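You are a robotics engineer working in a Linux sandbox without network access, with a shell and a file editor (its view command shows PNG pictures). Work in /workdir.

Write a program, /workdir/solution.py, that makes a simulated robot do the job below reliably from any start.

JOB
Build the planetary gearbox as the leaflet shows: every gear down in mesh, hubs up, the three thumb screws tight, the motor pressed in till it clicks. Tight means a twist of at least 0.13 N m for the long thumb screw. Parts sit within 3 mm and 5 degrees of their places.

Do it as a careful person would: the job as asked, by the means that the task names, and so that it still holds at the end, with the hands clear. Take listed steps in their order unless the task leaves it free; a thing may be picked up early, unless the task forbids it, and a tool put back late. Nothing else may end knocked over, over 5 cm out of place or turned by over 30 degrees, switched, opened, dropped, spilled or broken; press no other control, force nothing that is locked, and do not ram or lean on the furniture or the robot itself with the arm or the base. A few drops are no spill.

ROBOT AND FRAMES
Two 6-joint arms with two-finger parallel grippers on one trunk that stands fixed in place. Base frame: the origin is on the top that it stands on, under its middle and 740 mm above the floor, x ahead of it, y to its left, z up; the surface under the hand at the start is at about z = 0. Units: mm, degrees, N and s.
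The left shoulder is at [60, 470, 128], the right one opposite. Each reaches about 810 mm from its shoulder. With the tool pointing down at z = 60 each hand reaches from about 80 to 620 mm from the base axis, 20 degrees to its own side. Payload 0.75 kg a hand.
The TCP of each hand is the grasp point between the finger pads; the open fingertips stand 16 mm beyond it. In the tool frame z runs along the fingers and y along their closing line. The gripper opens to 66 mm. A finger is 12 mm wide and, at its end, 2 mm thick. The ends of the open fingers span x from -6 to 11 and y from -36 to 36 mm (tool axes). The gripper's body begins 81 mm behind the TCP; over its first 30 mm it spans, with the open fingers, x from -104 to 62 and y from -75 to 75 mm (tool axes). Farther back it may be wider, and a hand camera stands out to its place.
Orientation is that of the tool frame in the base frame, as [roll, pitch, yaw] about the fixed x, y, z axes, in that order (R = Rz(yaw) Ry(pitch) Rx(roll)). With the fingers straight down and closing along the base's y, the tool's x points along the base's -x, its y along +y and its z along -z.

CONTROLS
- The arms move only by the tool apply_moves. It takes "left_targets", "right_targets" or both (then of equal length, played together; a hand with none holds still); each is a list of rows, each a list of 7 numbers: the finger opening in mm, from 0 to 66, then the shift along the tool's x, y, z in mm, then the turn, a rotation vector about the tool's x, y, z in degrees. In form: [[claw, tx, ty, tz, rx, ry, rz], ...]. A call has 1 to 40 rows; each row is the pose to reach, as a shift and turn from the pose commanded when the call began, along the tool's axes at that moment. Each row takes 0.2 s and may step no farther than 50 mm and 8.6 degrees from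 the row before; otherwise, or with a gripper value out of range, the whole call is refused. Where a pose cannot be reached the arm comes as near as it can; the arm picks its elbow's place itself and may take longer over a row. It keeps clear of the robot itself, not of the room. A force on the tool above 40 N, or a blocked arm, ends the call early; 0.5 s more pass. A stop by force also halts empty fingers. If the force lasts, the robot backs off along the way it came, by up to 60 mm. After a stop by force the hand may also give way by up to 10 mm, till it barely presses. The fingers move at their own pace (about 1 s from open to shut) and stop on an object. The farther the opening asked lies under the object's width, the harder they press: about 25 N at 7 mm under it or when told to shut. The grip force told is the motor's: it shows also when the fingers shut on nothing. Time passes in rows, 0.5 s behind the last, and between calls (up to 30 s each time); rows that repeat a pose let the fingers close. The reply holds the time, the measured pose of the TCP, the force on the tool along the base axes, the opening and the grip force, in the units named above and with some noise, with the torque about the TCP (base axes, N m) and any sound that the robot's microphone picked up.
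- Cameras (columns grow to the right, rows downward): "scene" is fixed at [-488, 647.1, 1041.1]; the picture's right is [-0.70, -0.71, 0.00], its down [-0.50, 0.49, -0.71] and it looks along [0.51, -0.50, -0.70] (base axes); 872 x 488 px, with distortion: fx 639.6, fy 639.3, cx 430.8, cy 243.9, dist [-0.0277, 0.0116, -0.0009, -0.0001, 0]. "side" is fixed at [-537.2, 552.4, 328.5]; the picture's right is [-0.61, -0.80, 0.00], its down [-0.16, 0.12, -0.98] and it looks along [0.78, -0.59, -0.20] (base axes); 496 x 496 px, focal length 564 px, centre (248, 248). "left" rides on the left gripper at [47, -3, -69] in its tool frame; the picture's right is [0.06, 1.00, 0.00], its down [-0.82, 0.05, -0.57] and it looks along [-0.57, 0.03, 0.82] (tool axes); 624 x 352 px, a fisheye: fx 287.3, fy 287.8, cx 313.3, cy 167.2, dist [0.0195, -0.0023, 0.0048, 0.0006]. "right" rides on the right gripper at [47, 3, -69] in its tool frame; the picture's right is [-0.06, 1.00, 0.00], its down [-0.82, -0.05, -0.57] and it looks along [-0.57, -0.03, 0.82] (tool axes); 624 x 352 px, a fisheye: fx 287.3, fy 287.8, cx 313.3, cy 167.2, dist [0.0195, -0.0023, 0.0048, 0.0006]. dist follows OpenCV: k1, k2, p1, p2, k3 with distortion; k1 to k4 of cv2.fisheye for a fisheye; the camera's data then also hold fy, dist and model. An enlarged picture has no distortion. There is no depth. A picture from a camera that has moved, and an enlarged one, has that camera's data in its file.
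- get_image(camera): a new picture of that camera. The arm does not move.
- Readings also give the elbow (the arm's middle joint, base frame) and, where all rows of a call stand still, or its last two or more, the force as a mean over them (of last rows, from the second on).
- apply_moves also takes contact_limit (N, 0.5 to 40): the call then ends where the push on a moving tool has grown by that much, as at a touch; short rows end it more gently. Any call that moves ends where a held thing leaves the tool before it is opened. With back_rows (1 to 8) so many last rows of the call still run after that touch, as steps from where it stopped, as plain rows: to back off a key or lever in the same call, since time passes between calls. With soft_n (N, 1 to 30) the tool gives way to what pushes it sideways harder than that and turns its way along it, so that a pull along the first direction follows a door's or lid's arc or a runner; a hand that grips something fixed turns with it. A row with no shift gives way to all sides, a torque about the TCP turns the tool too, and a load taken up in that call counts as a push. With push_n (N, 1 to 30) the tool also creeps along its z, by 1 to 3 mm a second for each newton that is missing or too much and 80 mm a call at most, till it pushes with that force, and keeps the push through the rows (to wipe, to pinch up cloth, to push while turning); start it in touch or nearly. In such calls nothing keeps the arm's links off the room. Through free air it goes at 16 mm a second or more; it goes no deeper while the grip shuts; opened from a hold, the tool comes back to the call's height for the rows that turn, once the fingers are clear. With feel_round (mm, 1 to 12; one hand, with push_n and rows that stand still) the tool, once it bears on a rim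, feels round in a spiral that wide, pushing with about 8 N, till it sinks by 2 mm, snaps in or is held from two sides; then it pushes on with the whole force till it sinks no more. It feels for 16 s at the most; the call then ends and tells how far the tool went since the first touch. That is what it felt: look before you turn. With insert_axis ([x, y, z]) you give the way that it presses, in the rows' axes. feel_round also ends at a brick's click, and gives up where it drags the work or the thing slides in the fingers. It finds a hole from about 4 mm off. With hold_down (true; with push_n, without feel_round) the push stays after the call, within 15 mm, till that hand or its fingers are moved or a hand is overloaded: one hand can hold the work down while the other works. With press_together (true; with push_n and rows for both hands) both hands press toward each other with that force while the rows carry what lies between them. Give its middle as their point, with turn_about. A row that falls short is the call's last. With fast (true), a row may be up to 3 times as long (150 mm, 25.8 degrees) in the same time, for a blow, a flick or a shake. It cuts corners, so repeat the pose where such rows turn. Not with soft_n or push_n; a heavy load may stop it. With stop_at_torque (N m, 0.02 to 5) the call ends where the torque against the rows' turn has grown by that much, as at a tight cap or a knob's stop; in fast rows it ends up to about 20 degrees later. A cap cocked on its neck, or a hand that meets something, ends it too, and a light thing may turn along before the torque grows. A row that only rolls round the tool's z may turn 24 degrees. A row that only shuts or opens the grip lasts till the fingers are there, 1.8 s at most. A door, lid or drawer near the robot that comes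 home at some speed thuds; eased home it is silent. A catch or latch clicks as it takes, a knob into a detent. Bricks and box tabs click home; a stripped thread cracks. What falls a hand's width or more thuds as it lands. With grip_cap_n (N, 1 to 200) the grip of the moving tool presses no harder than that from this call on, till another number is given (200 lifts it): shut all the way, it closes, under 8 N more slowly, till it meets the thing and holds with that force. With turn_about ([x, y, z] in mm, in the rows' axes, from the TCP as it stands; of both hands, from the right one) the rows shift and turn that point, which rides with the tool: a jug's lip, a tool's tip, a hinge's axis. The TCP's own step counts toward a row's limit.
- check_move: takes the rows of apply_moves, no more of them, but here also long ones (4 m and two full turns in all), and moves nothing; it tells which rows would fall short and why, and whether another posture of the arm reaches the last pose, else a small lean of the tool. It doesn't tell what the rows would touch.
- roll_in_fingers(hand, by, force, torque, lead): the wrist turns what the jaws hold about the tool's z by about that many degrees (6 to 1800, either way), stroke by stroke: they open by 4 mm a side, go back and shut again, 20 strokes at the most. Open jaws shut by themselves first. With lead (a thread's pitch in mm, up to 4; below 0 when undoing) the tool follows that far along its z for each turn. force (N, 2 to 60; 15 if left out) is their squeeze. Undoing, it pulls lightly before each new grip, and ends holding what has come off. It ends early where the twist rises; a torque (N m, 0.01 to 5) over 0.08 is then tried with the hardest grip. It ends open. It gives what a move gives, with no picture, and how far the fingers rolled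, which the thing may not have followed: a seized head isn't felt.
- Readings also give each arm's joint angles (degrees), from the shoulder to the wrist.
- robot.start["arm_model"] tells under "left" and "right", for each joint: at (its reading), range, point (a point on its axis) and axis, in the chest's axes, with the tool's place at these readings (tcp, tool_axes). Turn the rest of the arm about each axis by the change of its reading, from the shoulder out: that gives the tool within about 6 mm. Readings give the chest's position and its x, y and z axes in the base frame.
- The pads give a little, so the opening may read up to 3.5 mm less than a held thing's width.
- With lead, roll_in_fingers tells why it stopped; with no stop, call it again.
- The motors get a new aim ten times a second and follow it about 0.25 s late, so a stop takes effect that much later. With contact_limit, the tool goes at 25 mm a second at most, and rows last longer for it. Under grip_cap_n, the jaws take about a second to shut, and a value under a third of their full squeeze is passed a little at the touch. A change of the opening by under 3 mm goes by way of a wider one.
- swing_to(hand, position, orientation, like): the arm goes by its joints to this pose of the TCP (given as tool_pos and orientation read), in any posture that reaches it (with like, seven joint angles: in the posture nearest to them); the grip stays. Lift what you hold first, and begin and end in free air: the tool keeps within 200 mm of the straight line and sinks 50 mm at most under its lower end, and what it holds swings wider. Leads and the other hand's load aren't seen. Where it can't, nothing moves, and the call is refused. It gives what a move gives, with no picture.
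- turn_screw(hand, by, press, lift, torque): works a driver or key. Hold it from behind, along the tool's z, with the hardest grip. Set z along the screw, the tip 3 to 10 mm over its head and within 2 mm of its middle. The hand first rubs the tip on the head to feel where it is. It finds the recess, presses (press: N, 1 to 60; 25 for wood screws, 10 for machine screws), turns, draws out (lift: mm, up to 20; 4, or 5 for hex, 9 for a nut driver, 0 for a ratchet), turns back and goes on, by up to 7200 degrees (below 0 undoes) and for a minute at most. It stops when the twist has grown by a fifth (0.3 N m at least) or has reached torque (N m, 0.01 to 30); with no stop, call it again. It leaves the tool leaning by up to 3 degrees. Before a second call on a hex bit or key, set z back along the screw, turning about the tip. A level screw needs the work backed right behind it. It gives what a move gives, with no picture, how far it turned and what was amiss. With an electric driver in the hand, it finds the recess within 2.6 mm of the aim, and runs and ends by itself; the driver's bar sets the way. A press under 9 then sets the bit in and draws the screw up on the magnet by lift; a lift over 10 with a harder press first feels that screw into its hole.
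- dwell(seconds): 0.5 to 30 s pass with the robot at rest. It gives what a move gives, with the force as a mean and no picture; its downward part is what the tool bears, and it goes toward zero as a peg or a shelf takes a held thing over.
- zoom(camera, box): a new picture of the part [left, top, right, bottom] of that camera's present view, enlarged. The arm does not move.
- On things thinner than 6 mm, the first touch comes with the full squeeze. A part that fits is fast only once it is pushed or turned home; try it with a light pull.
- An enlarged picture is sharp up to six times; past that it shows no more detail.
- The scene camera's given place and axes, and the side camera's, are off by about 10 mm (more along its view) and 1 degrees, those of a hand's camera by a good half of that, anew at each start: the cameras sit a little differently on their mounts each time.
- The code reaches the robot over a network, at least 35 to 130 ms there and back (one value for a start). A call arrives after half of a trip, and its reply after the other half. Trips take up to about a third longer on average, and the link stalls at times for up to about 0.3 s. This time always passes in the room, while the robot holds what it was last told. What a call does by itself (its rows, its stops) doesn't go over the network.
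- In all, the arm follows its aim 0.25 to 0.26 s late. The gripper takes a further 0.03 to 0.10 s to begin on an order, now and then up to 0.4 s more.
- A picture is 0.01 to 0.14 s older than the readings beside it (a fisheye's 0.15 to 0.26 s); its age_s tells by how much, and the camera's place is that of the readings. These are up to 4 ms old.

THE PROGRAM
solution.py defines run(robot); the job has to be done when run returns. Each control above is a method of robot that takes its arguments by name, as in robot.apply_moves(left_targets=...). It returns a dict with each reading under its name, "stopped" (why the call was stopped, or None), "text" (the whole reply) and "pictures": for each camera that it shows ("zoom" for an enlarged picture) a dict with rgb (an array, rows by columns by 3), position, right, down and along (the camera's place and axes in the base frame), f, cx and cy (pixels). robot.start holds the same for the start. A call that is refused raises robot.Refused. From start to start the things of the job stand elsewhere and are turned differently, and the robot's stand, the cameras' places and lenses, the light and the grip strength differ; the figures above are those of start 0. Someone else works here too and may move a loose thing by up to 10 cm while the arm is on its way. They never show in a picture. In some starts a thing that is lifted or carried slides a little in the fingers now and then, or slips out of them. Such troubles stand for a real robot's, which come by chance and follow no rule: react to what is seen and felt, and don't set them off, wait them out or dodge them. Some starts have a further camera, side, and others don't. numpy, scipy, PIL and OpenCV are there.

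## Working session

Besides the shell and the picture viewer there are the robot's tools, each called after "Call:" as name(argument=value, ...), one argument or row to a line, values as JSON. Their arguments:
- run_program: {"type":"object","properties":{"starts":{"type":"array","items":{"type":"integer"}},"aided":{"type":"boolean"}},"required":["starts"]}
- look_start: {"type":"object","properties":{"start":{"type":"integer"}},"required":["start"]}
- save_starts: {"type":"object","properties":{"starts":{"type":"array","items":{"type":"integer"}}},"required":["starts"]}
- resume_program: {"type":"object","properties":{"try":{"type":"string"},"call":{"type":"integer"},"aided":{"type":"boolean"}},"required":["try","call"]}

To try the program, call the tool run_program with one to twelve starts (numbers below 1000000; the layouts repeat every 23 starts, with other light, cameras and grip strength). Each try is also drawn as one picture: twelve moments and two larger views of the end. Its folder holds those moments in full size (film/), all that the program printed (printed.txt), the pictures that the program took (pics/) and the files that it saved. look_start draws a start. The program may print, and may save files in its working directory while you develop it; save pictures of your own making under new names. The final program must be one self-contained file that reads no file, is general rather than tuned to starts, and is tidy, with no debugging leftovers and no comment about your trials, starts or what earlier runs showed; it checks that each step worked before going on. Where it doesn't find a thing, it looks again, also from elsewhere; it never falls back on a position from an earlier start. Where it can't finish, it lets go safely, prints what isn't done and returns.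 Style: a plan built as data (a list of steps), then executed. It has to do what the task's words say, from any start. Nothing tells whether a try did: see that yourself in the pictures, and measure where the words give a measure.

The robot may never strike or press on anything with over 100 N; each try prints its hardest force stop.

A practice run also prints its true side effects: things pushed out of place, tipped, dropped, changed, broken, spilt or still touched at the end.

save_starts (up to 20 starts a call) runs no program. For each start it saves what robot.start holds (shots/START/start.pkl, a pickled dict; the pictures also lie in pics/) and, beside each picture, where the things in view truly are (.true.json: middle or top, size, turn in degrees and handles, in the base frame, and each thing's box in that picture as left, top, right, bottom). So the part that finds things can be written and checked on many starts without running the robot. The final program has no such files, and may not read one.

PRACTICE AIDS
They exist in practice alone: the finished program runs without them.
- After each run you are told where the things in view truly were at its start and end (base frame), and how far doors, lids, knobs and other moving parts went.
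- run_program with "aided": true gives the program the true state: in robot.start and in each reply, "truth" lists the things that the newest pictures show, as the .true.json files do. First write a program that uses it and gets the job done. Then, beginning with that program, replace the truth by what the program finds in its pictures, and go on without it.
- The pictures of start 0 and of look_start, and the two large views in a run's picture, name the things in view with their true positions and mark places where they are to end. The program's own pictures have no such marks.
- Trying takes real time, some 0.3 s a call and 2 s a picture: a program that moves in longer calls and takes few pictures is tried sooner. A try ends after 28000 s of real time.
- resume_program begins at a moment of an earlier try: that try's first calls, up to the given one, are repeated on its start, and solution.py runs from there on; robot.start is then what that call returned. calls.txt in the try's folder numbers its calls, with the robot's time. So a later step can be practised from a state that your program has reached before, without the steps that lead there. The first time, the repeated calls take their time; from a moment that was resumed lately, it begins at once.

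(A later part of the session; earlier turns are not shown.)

```bash
cd /workdir; cat src/00_head.py src/10_shape.py src/20_models.py
```

```text
"""Builds the planetary gearbox of the leaflet with two arms and their hand cameras.

Every part is known as a wire model. Fitting these models to enlarged hand-camera pictures tells
where the parts lie, how a part sits in the fingers and how the arm's readings differ from the truth.
"""
import contextlib
import functools
import itertools
import math
from dataclasses import dataclass

import cv2
import numpy as np
from scipy.linalg import block_diag
from scipy.spatial import ConvexHull
from scipy.spatial.transform import Rotation

inv = np.linalg.inv
norm = np.linalg.norm


# ---------------------------------------------------------------- rigid motions (mm, radians)

def turn(vector):
    return cv2.Rodrigues(np.asarray(vector, float))[0]


def turn_vector(R):
    return Rotation.from_matrix(R).as_rotvec()


def pose(R=None, p=(0, 0, 0)):
    T = np.eye(4)
    if R is not None:
        T[:3, :3] = R
    T[:3, 3] = p
    return T


def flat(x=0.0, y=0.0, z=0.0, yaw=0.0):
    """An upright pose; the yaw is in degrees."""
    return pose(turn([0, 0, math.radians(yaw)]), (x, y, z))


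def yaw_of(T):
    return math.degrees(math.atan2(T[1, 0] - T[0, 1], T[0, 0] + T[1, 1]))


def upright(T):
    return flat(*T[:3, 3], yaw_of(T))


def tilt_of(T):
    return math.degrees(math.acos(min(1.0, max(-1.0, T[2, 2]))))


def wrap(angle, period=360.0):
    return (angle + period / 2) % period - period / 2


def twist(v):
    """The small motion with the shift v[:3] and the rotation vector v[3:]."""
    return pose(turn(v[3:]), v[:3])


def untwist(T):
    return np.r_[T[:3, 3], turn_vector(T[:3, :3])]


def carry(T, points):
    return np.asarray(points, float) @ T[:3, :3].T + T[:3, 3]


def polar(radius, degrees):
    return radius * math.cos(math.radians(degrees)), radius * math.sin(math.radians(degrees))


def orientations(period):
    """Turns that come near to any way in which a thing of that period can lie."""
    step = 15 if period > 20 else 7.5
    for tilt in np.arange(0, 181, step):
        for azimuth in np.linspace(0, 360, max(1, round(360 * math.sin(math.radians(tilt)) / step)), endpoint=False):
            for spin in np.arange(0, period if period > 20 else 1, step):
                yield pose(Rotation.from_euler("ZYZ", (azimuth, tilt, spin), degrees=True).as_matrix())


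def spread(shift, tilt, yaw):
    """A covariance for a small motion, from deviations in mm and degrees."""
    return np.diag(np.r_[np.broadcast_to(shift, 3), np.radians(np.broadcast_to(tilt, 2)), math.radians(yaw)] ** 2)


def adjoint(T):
    """Maps a small motion given in a frame into the frame in which that frame has the pose T."""
    R, (x, y, z) = T[:3, :3], T[:3, 3]
    A = np.zeros((6, 6))
    A[:3, :3] = A[3:, 3:] = R
    A[:3, 3:] = np.array([[0, -z, y], [z, 0, -x], [-y, x, 0]]) @ R
    return A


# ---------------------------------------------------------------- wire models

class Shape:
    """The edges of a part as points with tangents, and the simple solids that hide what lies behind them."""

    def __init__(self, spacing, period=0.0, colour=None):
        self.spacing, self.period, self.colour = spacing, period, colour
        self.points, self.tangents, self.paint = np.zeros((0, 3)), np.zeros((0, 3)), np.zeros((0, 3))
        self.posts, self.tubes, self.blocks, self.folds = [], [], [], np.zeros((0, 4, 3))

    def add(self, points, tangents):
        self.points, self.tangents = np.vstack([self.points, points]), np.vstack([self.tangents, tangents])

    def circle(self, r, z, at=(0, 0), arc=(0, 360)):
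        span = math.radians(arc[1] - arc[0])
        n = max(round(r * span / self.spacing), math.ceil(2.5 * span))
        a = math.radians(arc[0]) + span * (np.arange(n) + 0.5) / n
        self.add(np.c_[at[0] + r * np.cos(a), at[1] + r * np.sin(a), np.full(n, z)],
                  np.c_[-np.sin(a), np.cos(a), np.zeros(n)])

    def line(self, a, b):
        a, b = np.array(a, float), np.array(b, float)
        n = max(1, round(norm(b - a) / self.spacing))
        self.add(a + np.outer((np.arange(n) + 0.5) / n, b - a), np.tile((b - a) / norm(b - a), (n, 1)))

    def outline(self, corners, z):
        for a, b in zip(corners, [*corners[1:], corners[0]]):
            self.line([*a, z], [*b, z])

    def tube(self, r, z0, z1, bore=0.0, at=(0, 0), sides=True):
        self.tubes.append((*at, bore, r, z0, z1))
        if sides:
            self.posts.append((*at, r, z0 + 0.6, z1 - 0.6))

    def block(self, corners):
        planes = ConvexHull(corners).equations
        self.blocks.append(planes[np.unique(planes.round(4), axis=0, return_index=True)[1]])

    def solid(self, corners, keep):
        """A block whose edges show only where they form its outline; keep says which points of them count."""
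        self.block(corners)
        hull = ConvexHull(corners)
        for face, neighbours, plane in zip(hull.simplices, hull.neighbors, hull.equations[:, :3]):
            for k, other in enumerate(hull.equations[neighbours, :3]):
                if plane @ other < 0.9999 and tuple(plane) < tuple(other):
                    edge = Shape(self.spacing)
                    edge.line(*hull.points[np.delete(face, k)])
                    folds = [[[p, t, plane, other]] for p, t in zip(edge.points, edge.tangents) if keep(p)]
                    self.folds = np.vstack([self.folds, *folds])

    def prism(self, corners, z0, z1):
        self.block([[*c, z] for c in corners for z in (z0, z1)])

    def box(self, x0, x1, half, z0, z1):
        corners = [(x0, -half), (x1, -half), (x1, half), (x0, half)]
        self.prism(corners, z0, z1)
        self.outline(corners, z0)
        self.outline(corners, z1)

    def painted(self, r, z, at=(0, 0), n=12):
        """Marks a ring of spots that show the part's colour."""
        self.paint = np.vstack([self.paint, [[*np.add(at, polar(r, 360 * (i + 0.5) / n)), z] for i in range(n)]])

    def edges(self, eye):
        """All edge points and their tangents, with the flanks of the round posts as seen from the eye."""
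        facing = np.einsum("nk,nfk->nf", eye - self.folds[:, 0], self.folds[:, 2:]) > 0
        outline = self.folds[facing[:, 0] != facing[:, 1]]
        points, tangents = [self.points, outline[:, 0]], [self.tangents, outline[:, 1]]
        for x, y, r, z0, z1 in self.posts:
            away = math.hypot(eye[0] - x, eye[1] - y)
            n = max(1, round((z1 - z0) / self.spacing / 1.5))
            for side in (-1, 1):
                a = math.atan2(eye[1] - y, eye[0] - x) + side * math.acos(min(1.0, r / away))
                points.append(np.c_[np.full(n, x + r * math.cos(a)), np.full(n, y + r * math.sin(a)),
                                    z0 + (z1 - z0) * (np.arange(n) + 0.5) / n])
                tangents.append(np.tile([0, 0, 1.0], (n, 1)))
        return np.vstack(points), np.vstack(tangents)

    def hides(self, points, eye, margin):
        """Which points the solids, grown by the margin, hide from the eye."""
        ray = eye - points
        ray[np.abs(ray) < 1e-9] = 1e-9
        hidden = np.zeros(len(points), bool)
        if self.tubes:
            x, y, bore, r, z0, z1 = np.array(self.tubes).T[:, :, None]
            ta, tb = (z0 - margin - points[:, 2]) / ray[:, 2], (z1 + margin - points[:, 2]) / ray[:, 2]
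            t0, t1 = np.maximum(np.minimum(ta, tb), 0), np.minimum(np.maximum(ta, tb), 1)
            px, py, dx, dy = points[:, 0] - x, points[:, 1] - y, ray[:, 0], ray[:, 1]
            nearest = np.clip(-(px * dx + py * dy) / (dx * dx + dy * dy), t0, t1)
            least, first, last = (np.hypot(px + t * dx, py + t * dy) for t in (nearest, t0, t1))
            in_wall = (bore == 0) | (np.maximum(first, last) > bore - margin)
            hidden |= ((t0 < t1) & (least < r + margin) & in_wall).any(0)
        for planes in self.blocks:
            gap, rate = points @ planes[:, :3].T + planes[:, 3] - margin, ray @ planes[:, :3].T
            t = -gap / np.where(np.abs(rate) < 1e-9, 1e-9, rate)
            enter = np.where(rate < -1e-9, t, 0).max(1).clip(0)
            hidden |= enter < np.where(rate >= -1e-9, t, 1).min(1).clip(None, 1)
        return hidden

    def depth(self, points):
        """How deep the deepest point lies in the solids; below zero, about how far the nearest is from them."""
        depths = [-(points @ planes[:, :3].T + planes[:, 3]).max(1) for planes in self.blocks]
        for x, y, bore, r, z0, z1 in self.tubes:
            away, z = np.hypot(points[:, 0] - x, points[:, 1] - y), points[:, 2]
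            depths.append(np.min([r - away, away - (bore or -r), z - z0, z1 - z], axis=0))
        return np.max(depths)

    def room_to(self, other, T):
        """The room between this shape and another that has the pose T in its frame."""
        return -max(self.depth(carry(T, other.points)), other.depth(carry(inv(T), self.points)))

    def span(self, T):
        """The heights of its lowest and its highest point at that pose."""
        heights = carry(T, self.points)[:, 2]
        return heights.min(), heights.max()


# ---------------------------------------------------------------- the parts (origin at the foot, z up)

THIRDS = (0, 120, 240)
LEGS = [polar(48, a) for a in THIRDS]
PINS = [polar(24, a + 60) for a in THIRDS]
DOWN = pose(np.diag([-1.0, 1.0, -1.0]))
TIP, WRIST = np.array([2.5, 0.0, 16.0]), np.array([0.0, 0.0, -200.0])
BITE = 3.5          # how far the fingertips reach past the point that they hold
BOARD = 9.0         # the height of the boards that the parts lie on


def hue_band(middle, half, least_saturation):
    return lambda hue, saturation, value: ((np.abs(wrap(hue - middle)) < half) & (saturation > least_saturation)
                                           & (value > 0.05))


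COLOURS = {"blue": hue_band(218, 22, 0.45), "green": hue_band(130, 35, 0.33), "orange": hue_band(24, 11, 0.55),
           "yellow": hue_band(51, 14, 0.38), "red": hue_band(2, 13, 0.5),
           "dark": lambda hue, saturation, value: (value < 0.42) & (saturation < 0.4)}


def tips_at(x, y, z, yaw=0.0, lean=0.0):
    """The tool's pose with the fingers down and their tips at that point; a lean turns the camera's view downward."""
    return flat(x, y, z, yaw) @ pose(turn([0, math.radians(lean), 0])) @ DOWN @ pose(p=-TIP)


def turned(degrees, points):
    return [tuple(carry(flat(yaw=degrees), [x, y, 0])[:2]) for x, y in points]


def square(half, cut=0.0):
    corner = [(half, half - cut), (half - cut, half)] if cut else [(half, half)]
    return [p for a in range(0, 360, 90) for p in turned(a, corner)]


def stand_shape():
    s = Shape(2.0, 360)
    for side in (-1, 1):
        s.line([side * 64.9, -65, 12.55], [side * 64.9, 65, 12.55])
        s.line([-60, side * 69.85, 12.55], [60, side * 69.85, 12.55])
    s.prism([(x, y) for x in (-64.9, 64.9) for y in (-69.85, 69.85)], 0, 12.55)
    s.circle(56.75, 34.75)
    s.tube(56.75, 31, 34.75, bore=7.9, sides=False)
    s.spacing = 1.2
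    for r, z in ((18.73, 40), (18.73, 34.75), (14.15, 39.7), (14.15, 36.65), (7.93, 36.65)):
        s.circle(r, z)
    s.tube(18.73, 34.75, 39.2, bore=14.15, sides=False)
    s.spacing = 0.8
    for at in LEGS:
        s.circle(5.3, 34.75, at)
    return s


def bearing_shape():
    s = Shape(1.0)
    for r, z in ((14, 7.54), (13.46, 8), (11.92, 8), (8.01, 8), (6.47, 8), (5.93, 7.54), (14, 0.5)):
        s.circle(r, z)
    s.tube(14, 0, 7.54, bore=5.93)
    return s


def add_teeth(s):
    """The twelve teeth at the foot of a gear."""
    s.tube(9.6, 0.5, 8.53, sides=False)
    s.painted(8.6, 8.6)
    s.painted(7, 0)
    tooth = [[r, side * w, z] for r, w in ((9, 1.56), (11.83, 1.38), (13.6, 0.44)) for side in (-1, 1) for z in (1.85, 6.83)]
    for a in range(0, 360, 30):
        ridge = carry(flat(yaw=a), [[9.7, -0.8, 8.53], [13.2, 0, 8.53], [9.7, 0.8, 8.53]])
        for start, end in zip(ridge, [*ridge[1:], carry(flat(yaw=30), ridge[0])]):
            s.line(start, end)
        s.circle(9.6, 0.5, arc=(a + 9, a + 21))
        s.solid(np.vstack([carry(flat(yaw=a), tooth), ridge]), lambda p: norm(p[:2]) > 10 and p[2] < 7.9)


def carrier_shape(top, colour):
    s = Shape(1.2, 120, colour)
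    for z in (top, top - 5.4):
        s.circle(28.89, z)
        s.painted(18, z)
    s.tube(28.89, top - 5.4, top, sides=False)
    s.spacing = 0.6
    for at, height in [(at, 15.4) for at in PINS] + [((0, 0), 8.4)]:
        s.circle(2.1, top + height, at)
        s.circle(3.0, top + height - 1.38, at)
        s.tube(3.0, top, top + height - 1.38, at=at)
    return s


def blue_shape():
    s = carrier_shape(32.6, "blue")
    for r, z in ((4.95, 0), (5.9, 0.9), (8.2, 26.2)):
        s.circle(r, z)
    s.tube(5.9, 0.9, 27.2)
    return s


def green_shape():
    s = carrier_shape(24.6, "green")
    s.tube(7.5, 8.53, 19.2)
    s.circle(3.2, 0)
    add_teeth(s)
    return s


def ring_shape():
    s = Shape(1.3, 120, "orange")
    s.tube(42.49, 19.6, 28, bore=36, sides=False)
    s.painted(40.4, 28, n=24)
    for a, at in zip(THIRDS, LEGS):
        s.circle(42.49, 28, arc=(a + 8, a + 112))
        s.circle(42.49, 19.6, arc=(a + 8, a + 112))
        s.circle(7.93, 28, at, arc=(a - 135, a + 135))
        s.circle(6.01, 28, at)
        s.circle(5.18, 27.33, at)
        s.circle(7.93, 3.2, at)
        s.tube(7.93, 3.2, 27, at=at)
    for a in range(5, 360, 10):
        s.circle(38.25, 28, arc=(a - 2, a + 2))
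    return s


def gear_shape(height, mouth, bore, colour):
    s = Shape(0.6, 30, colour)
    for r, z in ((7.5, height - 0.5), (7.5, 8.53), (mouth, height), (bore, height + 0.9 * (bore - mouth) - 0.2)):
        s.circle(r, z)
    s.tube(7.5, 8.53, height - 0.5, bore=bore)
    s.painted(5.8, height)
    s.circle(3.2, 0)
    add_teeth(s)
    return s


def lid_shape():
    s = Shape(1.5, 360)
    edge = [p for a in THIRDS for p in turned(a, [(53, -6.83), (56.15, -2.95), (56.15, 2.95), (53, 6.83), polar(37.1, 60)])]
    s.outline(edge, 34.57)
    s.outline(edge, 27.22)
    s.prism(edge, 27.22, 34.57)
    for half, z in ((24.36, 45), (22.5, 45), (21.3, 43.77), (24.36, 34.57), (21.3, 34.57)):
        s.outline(square(half), z)
    for a in range(0, 360, 90):
        s.prism(turned(a, [(x, y) for x in (21.3, 24.36) for y in (-24.36, 24.36)]), 34.57, 43.77)
    s.spacing = 1.0
    s.circle(11.39, 34.57)
    for at in LEGS:
        s.circle(3.28, 34.57, at)
        s.circle(8, 3, at)
        s.tube(8, 3, 27.22, at=at)
    return s


def screw_shape():
    s = Shape(0.6, 360 / 28, "dark")
    a = np.arange(112) * math.pi / 56
    r, rate = 8.76 + 0.27 * np.cos(28 * a), -0.27 * 28 * np.sin(28 * a)
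    tangents = np.c_[rate * np.cos(a) - r * np.sin(a), rate * np.sin(a) + r * np.cos(a), 0 * a]
    for z in (107, 95):
        s.add(np.c_[r * np.cos(a), r * np.sin(a), 0 * a + z], tangents / norm(tangents, axis=1, keepdims=True))
    s.tube(8.5, 95, 107, sides=False)
    s.posts.append((0, 0, 9.0, 96, 106))
    s.painted(8.6, 101, n=24)
    s.tube(3.0, 0.6, 90)
    s.spacing = 0.2
    s.circle(3.0, 0.6)
    s.spacing = 1.2
    return s


def motor_shape():
    s = Shape(1.2, 90, "dark")
    for z in (39.6, 31.75, 8.1, 0):
        s.outline(square(21, 4.4), z)
    for half, cut, z0, z1 in ((21, 4.4, 0, 8.1), (20.8, 5.5, 8.1, 31.75), (21, 4.4, 31.75, 39.6)):
        s.solid([[*corner, z] for corner in square(half, cut) for z in (z0, z1)], lambda p: z0 + 0.1 < p[2] < z1 - 0.1)
    s.paint = np.array([[*corner, z] for corner in square(20.9, 7) for z in (12, 20, 28)])
    s.spacing = 0.7
    s.circle(4.38, 39.6)
    for at in square(15.5):
        s.circle(2.7, 39.6, at)
    for r, z0, z1 in ((11, -2, 0), (2.5, -22.5, -2)):
        s.circle(r, z0)
        s.tube(r, z0, z1, sides=r < 5)
    return s


@functools.lru_cache(maxsize=64)
def finger_shape(opening):
    """The two fingers, in the tool's frame."""
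    s = Shape(1.2)
    for side in (-1, 1):
        def spot(x, y, z, slope=(0, 0), back=0):
            return [x + slope[0] * back, side * (opening / 2 + y + slope[1] * back), z - back]
        near, outer, far, notch = (8.33, 0.05, 16.2), (8.33, 1.77, 16.2), (-1.49, -0.08, 15.9), (2.02, 1.88, -1.34)
        s.line(spot(*near), spot(*far))
        for corner, slope, back in ((outer, (0.198, 0.444), 35), (far, (-0.364, 0.102), 45),
                                    (notch, (0.184, 0.108), 12), (notch, (-0.36, 0.1), 20)):
            s.line(spot(*corner), spot(*corner, slope, back))
        rails = ((near, (0.198, 0.102)), (outer, (0.198, 0.444)), (far, (-0.364, 0.102)), ((-1.49, 1.7, 15.9), (-0.364, 0.444)))
        s.block([spot(*corner, slope, back) for corner, slope in rails for back in (0, 75)])
    return s


def body_shape():
    """The gripper behind its fingers, in the tool's frame and a little too large: rail, camera, bracket and wrist."""
    s = Shape(10.0)
    for box in ((-40, 32, 80, -100, -66), (30, 66, 16, -100, -70), (-116, -40, 28, -140, -85), (-45, 45, 45, -245, -100)):
        s.box(*box)
    return s


BODY = body_shape()


@functools.lru_cache
def holder_shape(radius, top):
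    s = Shape(2.0)
    s.circle(radius, top)
    s.tube(radius, top - 45, top)
    return s


def top_view(circles=(), corners=(), colour=None, paint=0.0):
    """The outline by which a part is first spotted from above."""
    s = Shape(2.0, 90 if corners else 0, colour)
    for r in circles:
        s.circle(r, 0)
    if corners:
        s.outline(corners, 0)
    if colour:
        s.painted(paint, 0)
    return s


@dataclass
class Hold:
    """A way to hold a part: across its axis, or across a wall or a leg that stands away from it."""
    width: float
    z: float                    # of the fingertips over the foot, when they point down
    away: float = 0.0
    angles: range = range(0, 360, 15)
    sides: tuple = (0,)

    def grips(self, lean):
        """The tool's poses in the part's frame."""
        return [tips_at(*polar(self.away, a), self.z + BITE, a + side, lean) @ flat(z=BITE)
                for a in self.angles for side in self.sides]


@dataclass(eq=False)
class Kind:
    """What is known of a kind of part."""
    name: str
    count: int
    shape: Shape
    outline: Shape
    level: float                # of the outline, over the foot
    radius: float
    height: float
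    sure: float                 # the least score of a fit by which it counts as found
    holds: tuple = ()           # the usual one first
    leans: tuple = (0, 10, -10, 20)     # of a hand that can put it into its seat, the usual one first
    below: float = 0.0          # how far it reaches under its origin
    rests: float = 8.0          # the usual height of its origin over the table
    holder: tuple = ()          # the radius and the top of the tube or peg that keeps it upright

    @property
    def middle(self):
        return np.array([0, 0, (self.height - self.below) / 2])

    @property
    def size(self):
        return norm(self.shape.points - self.middle, axis=1).max()

    @property
    def draw(self):
        """How far it must be lifted to come off its holder."""
        return self.holder[1] + self.below if self.holder else 0.0


TEETH = Hold(27.2, 1.0)
LEG = Hold(16, 10, 48, range(0, 360, 120), (0, 180))
WIDE_LEANS = (0, 10, -10, 20, 30, 40, 50, 60)

STAND = Kind("stand", 1, stand_shape(), top_view((56.75, 18.7)), 34.75, 95, 40, 0.35, rests=0)
BEARING = Kind("bearing", 1, bearing_shape(), top_view((13.8, 12, 8, 6.2)), 8, 14, 8, 0.4, (Hold(28, 4.4),))
BLUE = Kind("blue carrier", 1, blue_shape(), top_view((28.9,), colour="blue", paint=15), 32.6, 29, 48, 0.48,
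            (Hold(57.8, 25),), WIDE_LEANS, holder=(12, 26))
GREEN = Kind("green carrier", 1, green_shape(), top_view((28.9,), colour="green", paint=15), 24.6, 29, 40, 0.48,
             (Hold(57.8, 19.6),), holder=(3, 8))
RING = Kind("ring gear", 2, ring_shape(), top_view((42.5,), colour="orange", paint=40), 28, 56, 28, 0.48,
            (Hold(8.5, 20.5, 38.3, range(60, 360, 120), (-90, 90)), LEG))
PLANET = Kind("planet gear", 6, gear_shape(17.5, 3.6, 3.2, "yellow"), top_view((7.45, 3.15), colour="yellow", paint=5.5),
              17.5, 13.6, 17.5, 0.38, (Hold(15, 10.8), TEETH))
SUN = Kind("sun gear", 1, gear_shape(30.3, 4.18, 2.71, "red"), top_view((7.45, 4), colour="red", paint=5.5),
           30.3, 13.6, 30.3, 0.38, (Hold(15, 20), TEETH))
LID = Kind("lid", 1, lid_shape(), top_view((11.4,), square(23.5)), 45, 56, 45, 0.45,
           (Hold(48.7, 36.5, angles=range(0, 360, 90)), LEG))
SCREW = Kind("thumb screw", 3, screw_shape(), top_view((8.8,)), 107, 9, 107, 0.4, (Hold(17.8, 93.8),), (-25, 50, 60, 70),
             rests=9, holder=(7.3, 45))
MOTOR = Kind("motor", 1, motor_shape(), top_view((4.4,), square(21, 4.4)), 39.6, 27, 39.6, 0.5,
             (Hold(42, 27, angles=range(0, 360, 90)),), WIDE_LEANS, below=22.5, rests=35, holder=(15, 0))
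LOOSE = (BLUE, GREEN, RING, PLANET, SUN, LID, MOTOR, SCREW, BEARING)
```

```bash
cd /workdir; cat src/30_view.py src/40_belief.py
```

```text
# ---------------------------------------------------------------- fitting models to a picture

@dataclass
class Fit:
    """A part's pose in the camera's frame, with what the picture tells about a small motion of the part."""
    T: np.ndarray
    information: np.ndarray
    score: float
    count: int

    def beats(self, least):
        return self.count >= 30 and self.score > least


class View:
    """One undistorted picture, with its edge and colour maps. With a cell, edge points count once in so many pixels."""

    def __init__(self, picture, cell=0.0):
        self.f, self.centre, self.cell = picture["f"], np.array([picture["cx"], picture["cy"]]), cell
        self.rgb = picture["rgb"].astype(np.float32)
        self.size = np.array(self.rgb.shape[1::-1])
        self.tensor = self._edge_tensor(self.rgb)
        self._coarse, self._colours = {}, {}

    @staticmethod
    def _edge_tensor(rgb, blur=0.9):
        """Gradients of brightness and colour, scaled so that a faint but clear edge has a strength near one."""
        smooth = cv2.GaussianBlur(rgb, (0, 0), blur)
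        level = cv2.GaussianBlur(rgb.mean(2), (0, 0), 8) + 25
        mix = np.float32([[0.33, 0.34, 0.33], [0.5, -0.5, 0], [0.25, 0.25, -0.5]])
        channels = smooth @ mix.T
        gx, gy = (cv2.Scharr(channels, -1, *d, scale=1 / 32) / level[..., None] for d in ((1, 0), (0, 1)))
        tensor = np.dstack([(gx * gx).sum(2), (gx * gy).sum(2), (gy * gy).sum(2)])
        grain = math.sqrt(np.median(tensor[::3, ::3, 0] + tensor[::3, ::3, 2]))
        return tensor / max(2.5 * grain, 0.012) ** 2

    @staticmethod
    def _across(tensor, nx, ny):
        """The strength of an edge across the direction (nx, ny), and the share of the gradient in it."""
        along = tensor[..., 0] * nx * nx + 2 * tensor[..., 1] * nx * ny + tensor[..., 2] * ny * ny
        along = np.maximum(along, 0)
        return np.sqrt(along), along / (tensor[..., 0] + tensor[..., 2] + 1e-9)

    def coarse(self, step):
        """For eight directions, how much of an edge lies near each pixel of the picture shrunk by the step."""
        if step not in self._coarse:
            small = cv2.resize(self.rgb, None, fx=1 / step, fy=1 / step, interpolation=cv2.INTER_AREA)
            tensor, maps = self._edge_tensor(small, 0.5), []
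            for a in np.arange(8) * math.pi / 8:
                strength, share = self._across(tensor, math.cos(a), math.sin(a))
                maps.append(cv2.GaussianBlur(strength / (strength + 2.5) * share ** 4, (0, 0), 0.8))
            self._coarse[step] = np.array(maps, np.float32)
        return self._coarse[step]

    def colour(self, name):
        """Where the picture shows that colour, from 0 to 1."""
        if name not in self._colours:
            hue, saturation, value = cv2.split(cv2.cvtColor(cv2.GaussianBlur(self.rgb, (0, 0), 1) / 255, cv2.COLOR_RGB2HSV))
            self._colours[name] = COLOURS[name](hue, saturation, value).astype(np.float32)
        return self._colours[name]

    def project(self, points):
        return points[..., :2] / np.maximum(points[..., 2:], 1.0) * self.f + self.centre

    def inside(self, pixels, border=3):
        return ((pixels > border) & (pixels < self.size - 1 - border)).all(-1)

    def ray(self, pixel):
        return np.r_[(np.asarray(pixel) - self.centre) / self.f, 1.0]

    def unhidden(self, shape, T, points, others, margin=0.5):
        """Which of the shape's points neither it nor the other things (shape, pose) hide."""
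        clear = ~shape.hides(points, inv(T)[:3, 3], -0.12)
        for other, place, *grown in others:
            back = inv(place)
            clear[clear] = ~other.hides(carry(back @ T, points[clear]), back[:3, 3], grown[0] if grown else margin)
        return clear

    def normals(self, T, points, tangents):
        """Pixels and unit normals of edge points, and how long a unit of their tangents appears."""
        inner = carry(T, points)
        pixels = self.project(inner)
        along = (self.project(inner + 0.1 * tangents @ T[:3, :3].T) - pixels) * inner[:, 2:] / (0.1 * self.f)
        length = norm(along, axis=1) + 1e-9
        return pixels, np.c_[-along[:, 1], along[:, 0]] / length[:, None], length

    def samples(self, shape, T, others, border=3):
        """The edge points of the shape that show in the picture: their indices, the points and the tangents."""
        points, tangents = shape.edges(inv(T)[:3, 3])
        pixels, _, length = self.normals(T, points, tangents)
        keep = np.flatnonzero(self.inside(pixels, border) & (length > 0.2) & (carry(T, points)[:, 2] > 20))
        keep = keep[self.unhidden(shape, T, points[keep], others)]
        if self.cell:
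            keep = keep[np.unique(np.rint(pixels[keep] / self.cell) @ (1, 1e4), return_index=True)[1]]
        return keep, points[keep], tangents[keep]

    def candidates(self, pixels, normals, reach):
        """The edges along each normal: their offsets in pixels and their weights."""
        steps = np.arange(-reach - 1, reach + 1.1, 0.7)
        spots = pixels[:, None] + steps[:, None] * normals[:, None]
        side = np.c_[normals[:, 1], -normals[:, 0]][:, None]
        tensor = sum(cv2.remap(self.tensor, (spots + k * side).astype(np.float32), None, cv2.INTER_LINEAR)
                     for k in (-1.2, 0, 1.2)) / 3
        strength, share = self._across(tensor, normals[:, :1], normals[:, 1:])
        before, here, after = strength[:, :-2], strength[:, 1:-1], strength[:, 2:]
        weight = ((here > before) & (here >= after)) * here ** 2 / (here ** 2 + 1.5) * share[:, 1:-1] ** 4
        weight *= 0.75 + 0.25 * here / (here + 6)
        offset = steps[1:-1] + 0.35 * (before - after) / np.minimum(before - 2 * here + after, -1e-9)
        best = np.argsort(-weight, axis=1)[:, :max(3, int(reach) // 2 + 1)]
        return np.take_along_axis(offset, best, 1).clip(-99, 99), np.take_along_axis(weight, best, 1)

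    def slopes(self, T, points, normals):
        """How far each point moves along its normal (pixels) for a small motion of the part in its own frame."""
        inner = carry(T, points)
        depth = inner[:, 2:]
        push = np.c_[normals, -(normals * inner[:, :2]).sum(1, keepdims=True) / depth] * self.f / depth @ T[:3, :3]
        return np.c_[push, np.cross(points, push)]

    def fit(self, shape, T, covariance, others=(), start=None, reaches=(9, 4, 3)):
        """Draws the model onto the edges. T and the covariance (of a motion in the part's frame) are the prior."""
        prior, stiffness = T, inv(covariance)
        T = T if start is None else start
        information, score, points = np.zeros((6, 6)), 0.0, ()
        for reach in reaches:
            _, points, tangents = self.samples(shape, T, others)
            if len(points) < 12:
                return Fit(T, np.zeros((6, 6)), 0.0, len(points))
            pixels, normals, _ = self.normals(T, points, tangents)
            offset, weight = self.candidates(pixels, normals, reach)
            J = self.slopes(T, points, normals)
            base = untwist(inv(prior) @ T)
            worth = min(1.0, 150 / len(points))
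            moves = self._starts(J, covariance, reach) if reach > 4 else np.zeros((1, 6))
            for width in np.geomspace(max(reach / 4, 1.0), 0.8, 7):
                miss = offset - (moves @ J.T)[..., None]
                near = weight * np.exp(-0.5 * (miss / width) ** 2)
                total = near.sum(2)
                trust = worth / (total + 0.15) / (1.2 * width) ** 2
                H = np.einsum("kn,ni,nj->kij", trust * total, J, J, optimize=True)
                pull = (trust * (near * miss).sum(2)) @ J - (base + moves) @ stiffness
                moves = moves + np.linalg.solve(H + stiffness, pull[..., None])[..., 0]
            scores = (weight * np.exp(-0.5 * (offset - (moves @ J.T)[..., None]) ** 2)).max(2).mean(1)
            cost = 0.5 * ((base + moves) @ stiffness * (base + moves)).sum(1)
            best = np.argmax(scores - 0.004 * cost)
            T, information, score = T @ twist(moves[best]), H[best], scores[best]
        return Fit(T, information, float(score), len(points))

    @staticmethod
    def _starts(J, covariance, reach, count=20):
        """First guesses, spread over the motions that the prior allows and that stay within the reach."""
        allowed = inv(inv(covariance) + J.T @ J / len(J) / (0.3 * reach) ** 2)
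        draws = np.random.default_rng(0).standard_normal((count, 6)) @ np.linalg.cholesky((allowed + allowed.T) / 2).T
        return np.vstack([np.zeros(6), draws, -draws])

    def slide(self, shape, guesses, reach, others=(), step=2, keep=3):
        """Slides each guessed pose over the picture by up to the reach (pixels); gives the best matches."""
        r = max(1, int(reach / step))
        maps = np.pad(self.coarse(step), ((0, 0), (2 * r + 2, 2 * r + 2), (2 * r + 2, 2 * r + 2)))
        found = []
        for T in guesses:
            _, points, tangents = self.samples(shape, T, others, border=-reach)
            if len(points) < 12:
                continue
            thin = max(1, len(points) // 220)
            pixels, normals, _ = self.normals(T, points[::thin], tangents[::thin])
            bins = np.rint(np.arctan2(normals[:, 1], normals[:, 0]) * 8 / math.pi).astype(int) % 8
            cells = np.rint((pixels + 0.5) / step - 0.5).astype(int) + r + 2
            cells = cells.clip(0, np.array(maps.shape[:0:-1]) - 2 * r - 1)
            total = sum(maps[b, y:y + 2 * r + 1, x:x + 2 * r + 1] for b, (x, y) in zip(bins, cells)) / len(bins)
            middle = carry(T, points.mean(0))
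            for _ in range(2):
                y, x = np.unravel_index(total.argmax(), total.shape)
                shift = np.r_[(np.array([x, y]) - r) * step * middle[2] / self.f, 0]
                found.append((float(total[y, x]), pose(p=shift) @ T))
                total[max(0, y - 3):y + 4, max(0, x - 3):x + 4] = 0
        return [T for _, T in sorted(found, key=lambda item: -item[0])[:keep]]

    def locate(self, shape, T, covariance, others=()):
        """Fits the model where the prior allows it to be, after a coarse search if that is a wide region."""
        middle = shape.points.mean(0)
        size = norm(shape.points - middle, axis=1).mean()
        seen = carry(T, middle)
        if seen[2] < 30:
            return Fit(T, np.zeros((6, 6)), 0.0, 0)
        pixels = size * self.f / seen[2]
        move = adjoint(pose(T[:3, :3]) @ pose(p=-middle))[:3]
        shifts, ray = move @ covariance @ move.T, seen / norm(seen)
        across = np.eye(3) - np.outer(ray, ray)
        reach = 3 * math.sqrt(np.linalg.eigvalsh(across @ shifts @ across)[-1]) * self.f / seen[2]
        depth = min(0.2, 2.5 * math.sqrt(ray @ shifts @ ray) / norm(seen))
        spin = min(2.5 * math.sqrt(covariance[5, 5]), math.radians(shape.period) / 2)
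        if max(reach, pixels * depth, pixels * spin) < 10:
            return self.fit(shape, T, covariance, others)
        step = int(np.clip(round(pixels / 45), 1, 4))
        grain = 3.0 * step / pixels
        spins = np.linspace(-spin, spin, 2 * round(spin / min(grain, math.radians(shape.period or 360) / 5)) + 1)
        scales = np.linspace(-depth, depth, 2 * round(depth / grain) + 1)
        guesses = [pose(p=seen * (scale - scales.mean())) @ T @ pose(turn([0, 0, a - spins.mean()]))
                   for a in spins for scale in scales]
        starts = self.slide(shape, guesses, min(max(reach, 3 * step), 220), others, step, keep=5)
        fits = [self.fit(shape, T, covariance, others, G, reaches=(12, 7, 4, 3)) for G in starts]
        return max(fits, key=lambda fit: fit.score, default=Fit(T, np.zeros((6, 6)), 0.0, 0))

    def painted_share(self, shape, T, others):
        """The share of the shape's visible spots that show its colour."""
        if not shape.colour:
            return 1.0
        pixels = self.project(carry(T, shape.paint))
        x, y = pixels[self.inside(pixels) & self.unhidden(shape, T, shape.paint, others)].round().astype(int).T
        return float(self.colour(shape.colour)[y, x].mean()) if len(x) > 2 else 0.5

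    def search(self, shape, guesses, size, others):
        """Fits the model of a thing of that size which may have any of the guessed poses, or lie about its size beside them.
        What is hidden of it counts against it."""
        starts = None
        for pixels, keep in ((45, 6), (130, 1)):
            scale = min(1.0, pixels * guesses[0][2, 3] / (size * self.f))
            cx, cy = (self.centre + 0.5) * scale - 0.5
            view = View({"rgb": cv2.resize(self.rgb, None, fx=scale, fy=scale, interpolation=cv2.INTER_AREA),
                         "f": self.f * scale, "cx": cx, "cy": cy}, pixels / 30)
            starts = starts or view.slide(shape, guesses, pixels, keep=30) or guesses[:1]
            fits = [view.fit(shape, T, spread(size / 8, 7, 7), others, reaches=(12, 7, 4, 3)) for T in starts]
            for fit in fits:
                shown = fit.count / max(1, fit.count, len(view.samples(shape, fit.T, (), -999)[0]))
                fit.score *= shown * min(1.0, 0.3 + view.painted_share(shape, fit.T, ()))
            fits = sorted(fits, key=lambda fit: -fit.score)[:keep]
            starts = [fit.T for fit in fits]
        return fits[0]


class Plan(View):
    """A picture laid flat at some height, one pixel a millimetre, without the things (shape, pose) that are known."""

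    SIDE, PAD = 520, 62

    def __init__(self, view, camera, level, known):
        free = np.ones(view.rgb.shape[:2], np.float32)
        for shape, T in known:
            corners = cv2.convexHull(view.project(carry(T, shape.points)).clip(-9999, 9999).astype(np.int32))
            cv2.fillConvexPoly(free, corners, 0)
            cv2.polylines(free, [corners], True, 0, 5)
        self.corner = camera[:2, 3] + camera[:2, 2] * (level - camera[2, 3]) / camera[2, 2] - self.SIDE / 2
        lens = np.array([[view.f, 0, view.centre[0]], [0, view.f, view.centre[1]], [0, 0, 1]])
        H = lens @ inv(camera)[:3] @ np.array([[1, 0, self.corner[0]], [0, 1, self.corner[1]], [0, 0, level], [0, 0, 1]])
        size = (self.SIDE, self.SIDE)
        self.shown = cv2.warpPerspective(free, H, size, flags=cv2.WARP_INVERSE_MAP)
        rgb = cv2.warpPerspective(cv2.GaussianBlur(view.rgb, (0, 0), 0.7), H, size,
                                  flags=cv2.INTER_LINEAR | cv2.WARP_INVERSE_MAP, borderMode=cv2.BORDER_REFLECT)
        super().__init__({"rgb": rgb, "f": 1, "cx": 0, "cy": 0})

    def peaks(self, scores, most, apart):
        """The best scores with their pixels."""
        for _ in range(most):
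            y, x = np.unravel_index(scores.argmax(), scores.shape)
            yield float(scores[y, x]), x, y
            cv2.circle(scores, (int(x), int(y)), int(apart), 0, -1)

    def spot(self, outline, most):
        """Where that outline may lie: a list of (score, x, y, yaw)."""
        side, pad = self.SIDE, self.PAD
        widen = np.ones((3, 3) if norm(outline.points, axis=1).max() > 20 else (1, 1))
        maps = np.pad([cv2.dilate(m, widen) * self.shown for m in self.coarse(1)], ((0, 0), (pad, pad), (pad, pad)))

        def mean_at(layers, points):
            return sum(m[y:y + side, x:x + side] for m, (x, y) in zip(layers, np.rint(points[:, :2]).astype(int) + pad)) / len(points)

        yaws, scores = np.arange(0, max(outline.period, 1), 6), []
        for yaw in yaws:
            tangents = carry(flat(yaw=yaw), outline.tangents)
            bins = np.rint(np.arctan2(tangents[:, 0], -tangents[:, 1]) * 8 / math.pi).astype(int) % 8
            scores.append(mean_at((maps[b] for b in bins), carry(flat(yaw=yaw), outline.points)))
        best = np.max(scores, axis=0)
        if outline.colour:
            best *= mean_at(itertools.repeat(np.pad(self.colour(outline.colour) * self.shown, pad)), outline.paint)
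        return [(score, *(self.corner + (x, y)), float(yaws[np.argmax([s[y, x] for s in scores])]))
                for score, x, y in self.peaks(best, most, 16)]

    def heaps(self, colour, size, most):
        """Where something of that size and colour may lie: a list of (score, x, y). Without a colour, edges that cross count."""
        if colour:
            scores = np.subtract(*(cv2.GaussianBlur(self.colour(colour) * self.shown, (0, 0), k * size) for k in (0.7, 1.7)))
        else:
            maps = np.array([cv2.GaussianBlur(m * self.shown, (0, 0), 0.5 * size) for m in self.coarse(1)])
            scores = np.sort(maps, axis=0)[:5].sum(0)
        return [(score, *(self.corner + (x, y))) for score, x, y in self.peaks(scores, most, 1.5 * size)]

# ---------------------------------------------------------------- what is believed of the world

class Belief:
    """A Kalman filter over a tree of frames: the arms with their errors, the cameras and the parts."""

    def __init__(self):
        self.nodes, self.P = [], np.zeros((0, 0))

    def enter(self, node, covariance):
        node.slots = slice(len(self.P), len(self.P) + len(covariance))
        self.nodes.append(node)
        self.P = block_diag(self.P, covariance)

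    def between(self, frame, node):
        """The node's pose in the frame (None: the base), and how its small motions follow from the state's."""
        if frame is None:
            return node.place(), node.slopes()
        T = inv(frame.place()) @ node.place()
        return T, node.slopes() - adjoint(inv(T)) @ frame.slopes()

    def doubt(self, frame, node):
        A = self.between(frame, node)[1]
        return A @ self.P @ A.T

    def learn(self, frame, node, fit, noise):
        """Takes in a fit that was made with this belief, widened by the noise, as its prior."""
        moved = np.zeros(len(self.P))
        for _ in range(3):
            T, A = self.between(frame, node)
            total = self.P @ A.T @ np.linalg.solve(A @ self.P @ A.T + noise, untwist(inv(T) @ fit.T) + A @ moved)
            for other in self.nodes:
                other.shift((total - moved)[other.slots])
            moved = total
        link = self.P @ A.T
        self.P = self.P - link @ np.linalg.solve(np.eye(6) + fit.information @ (A @ link + noise), fit.information) @ link.T
        self.P = (self.P + self.P.T) / 2

    def assume(self, frame, node, T, covariance):
        """Takes in that the node lies at that pose in the frame."""
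        now, prior, information = self.between(frame, node)[0], self.doubt(frame, node), inv(covariance)
        best = now @ twist(prior @ np.linalg.solve(prior + covariance, untwist(inv(now) @ T)))
        self.learn(frame, node, Fit(best, information, 1.0, 0), 1e-12 * np.eye(6))


class Node:
    """A frame that is fixed to its parent, with an uncertain pose."""

    def __init__(self, belief, parent, local, covariance):
        self.belief, self.parent, self.local = belief, parent, local
        belief.enter(self, covariance)

    def place(self):
        return self.parent.place() @ self.local if self.parent else self.local

    def slopes(self):
        A = adjoint(inv(self.local)) @ self.parent.slopes() if self.parent else np.zeros((6, len(self.belief.P)))
        A[:, self.slots] += np.eye(6)
        return A

    def shift(self, change):
        self.local = self.local @ twist(change)

    def loosen(self, covariance, about=(0, 0, 0)):
        """It may have moved."""
        A = adjoint(pose(p=about))
        self.belief.P[self.slots, self.slots] += A @ covariance @ A.T

    def fade(self, keep, covariance):
        """Forgets all but that share of what was learnt about its departure from the parent."""
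        self.local = twist(keep * untwist(self.local))
        self.belief.P[self.slots] *= keep
        self.belief.P[:, self.slots] *= keep
        self.loosen((1 - keep ** 2) * covariance)

    def hang_on(self, parent):
        """From now on it moves with that frame."""
        change = np.eye(len(self.belief.P))
        self.local, change[self.slots] = self.belief.between(parent, self)
        self.parent, self.belief.P = parent, change @ self.belief.P @ change.T


class Part(Node):
    def __init__(self, belief, kind, parent, local, covariance):
        super().__init__(belief, parent, local, covariance)
        self.kind, self.tried = kind, []

    def middle(self):
        return carry(self.place(), self.kind.middle)

    def holder(self):
        """The shape and pose of what it stands in, as a list, if it is of a kind that needs one."""
        stands = self.kind.holder and tilt_of(self.place()) < 10
        return [(holder_shape(*self.kind.holder), self.place())] if stands else []


class Chain:
    """An arm's six joints: its model, its readings, and how far the joints truly stand off these."""

    USED = [0, 1, 3, 4, 5, 6]

    def __init__(self, belief, start, side):
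        model, chest = start["arm_model"][side], np.array(start["chest position"])
        axes = np.array(model["axis"])[self.USED]
        self.axes, self.points = axes / norm(axes, axis=1, keepdims=True), np.array(model["point"])[self.USED] + chest
        self.zero, self.limits = np.radians(model["at"])[self.USED], np.radians(model["range"])[self.USED]
        self.home = pose(Rotation.from_matrix(np.transpose(model["tool_axes"])).as_matrix(), model["tcp"] + chest)
        self.q, self.errors = self.zero, np.zeros(8)
        self.belief, self.parent = belief, Node(belief, None, np.eye(4), spread(0.5, 0.15, 0.01))
        belief.enter(self, np.diag(np.radians([1.5, 0.5, 0.5, 3, 2.5, 3, 0.4, 0.6]) ** 2))

    def forward(self, q):
        """The tool's pose, and its motion in the base frame for a turn of each joint."""
        T, axes, points = np.eye(4), [], []
        for axis, point, angle in zip(self.axes, self.points, q - self.zero):
            axes.append(T[:3, :3] @ axis)
            points.append(carry(T, point))
            R = turn(axis * angle)
            T = T @ pose(R, point - R @ point)
        T = T @ self.home
        return T, np.vstack([np.cross(axes, T[:3, 3] - points).T, np.transpose(axes)])

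    def inverse(self, goal, q):
        for _ in range(40):
            T, J = self.forward(q)
            change = np.linalg.lstsq(J, np.r_[goal[:3, 3] - T[:3, 3], turn_vector(goal[:3, :3] @ T[:3, :3].T)], rcond=None)[0]
            q = q + change / max(1.0, np.abs(change).max() / 0.3)
            if np.abs(change).max() < 1e-5:
                break
        return q

    def levers(self, q):
        """How far the hand's weight acts from each joint, in half metres."""
        return -self.forward(q)[1][2] / 500

    def offsets(self, q):
        """The matrix that turns the errors (a fixed offset a joint, and the sag of two) into angles."""
        return np.c_[np.eye(6), np.diag(self.levers(q))[:, 1:3]]

    def place(self):
        return self.parent.place() @ self.forward(self.q + self.offsets(self.q) @ self.errors)[0]

    def slopes(self):
        T, J = self.forward(self.q + self.offsets(self.q) @ self.errors)
        A = adjoint(inv(T)) @ self.parent.slopes()
        A[:, self.slots] += adjoint(pose(T[:3, :3].T)) @ J @ self.offsets(self.q)
        return A

    def shift(self, change):
        self.errors = self.errors + change

    def readings_for(self, goal, near):
        """The joint readings at which the tool truly has that pose."""
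        q = self.inverse(inv(self.parent.place()) @ goal, near)
        return q - self.offsets(q) @ self.errors
```

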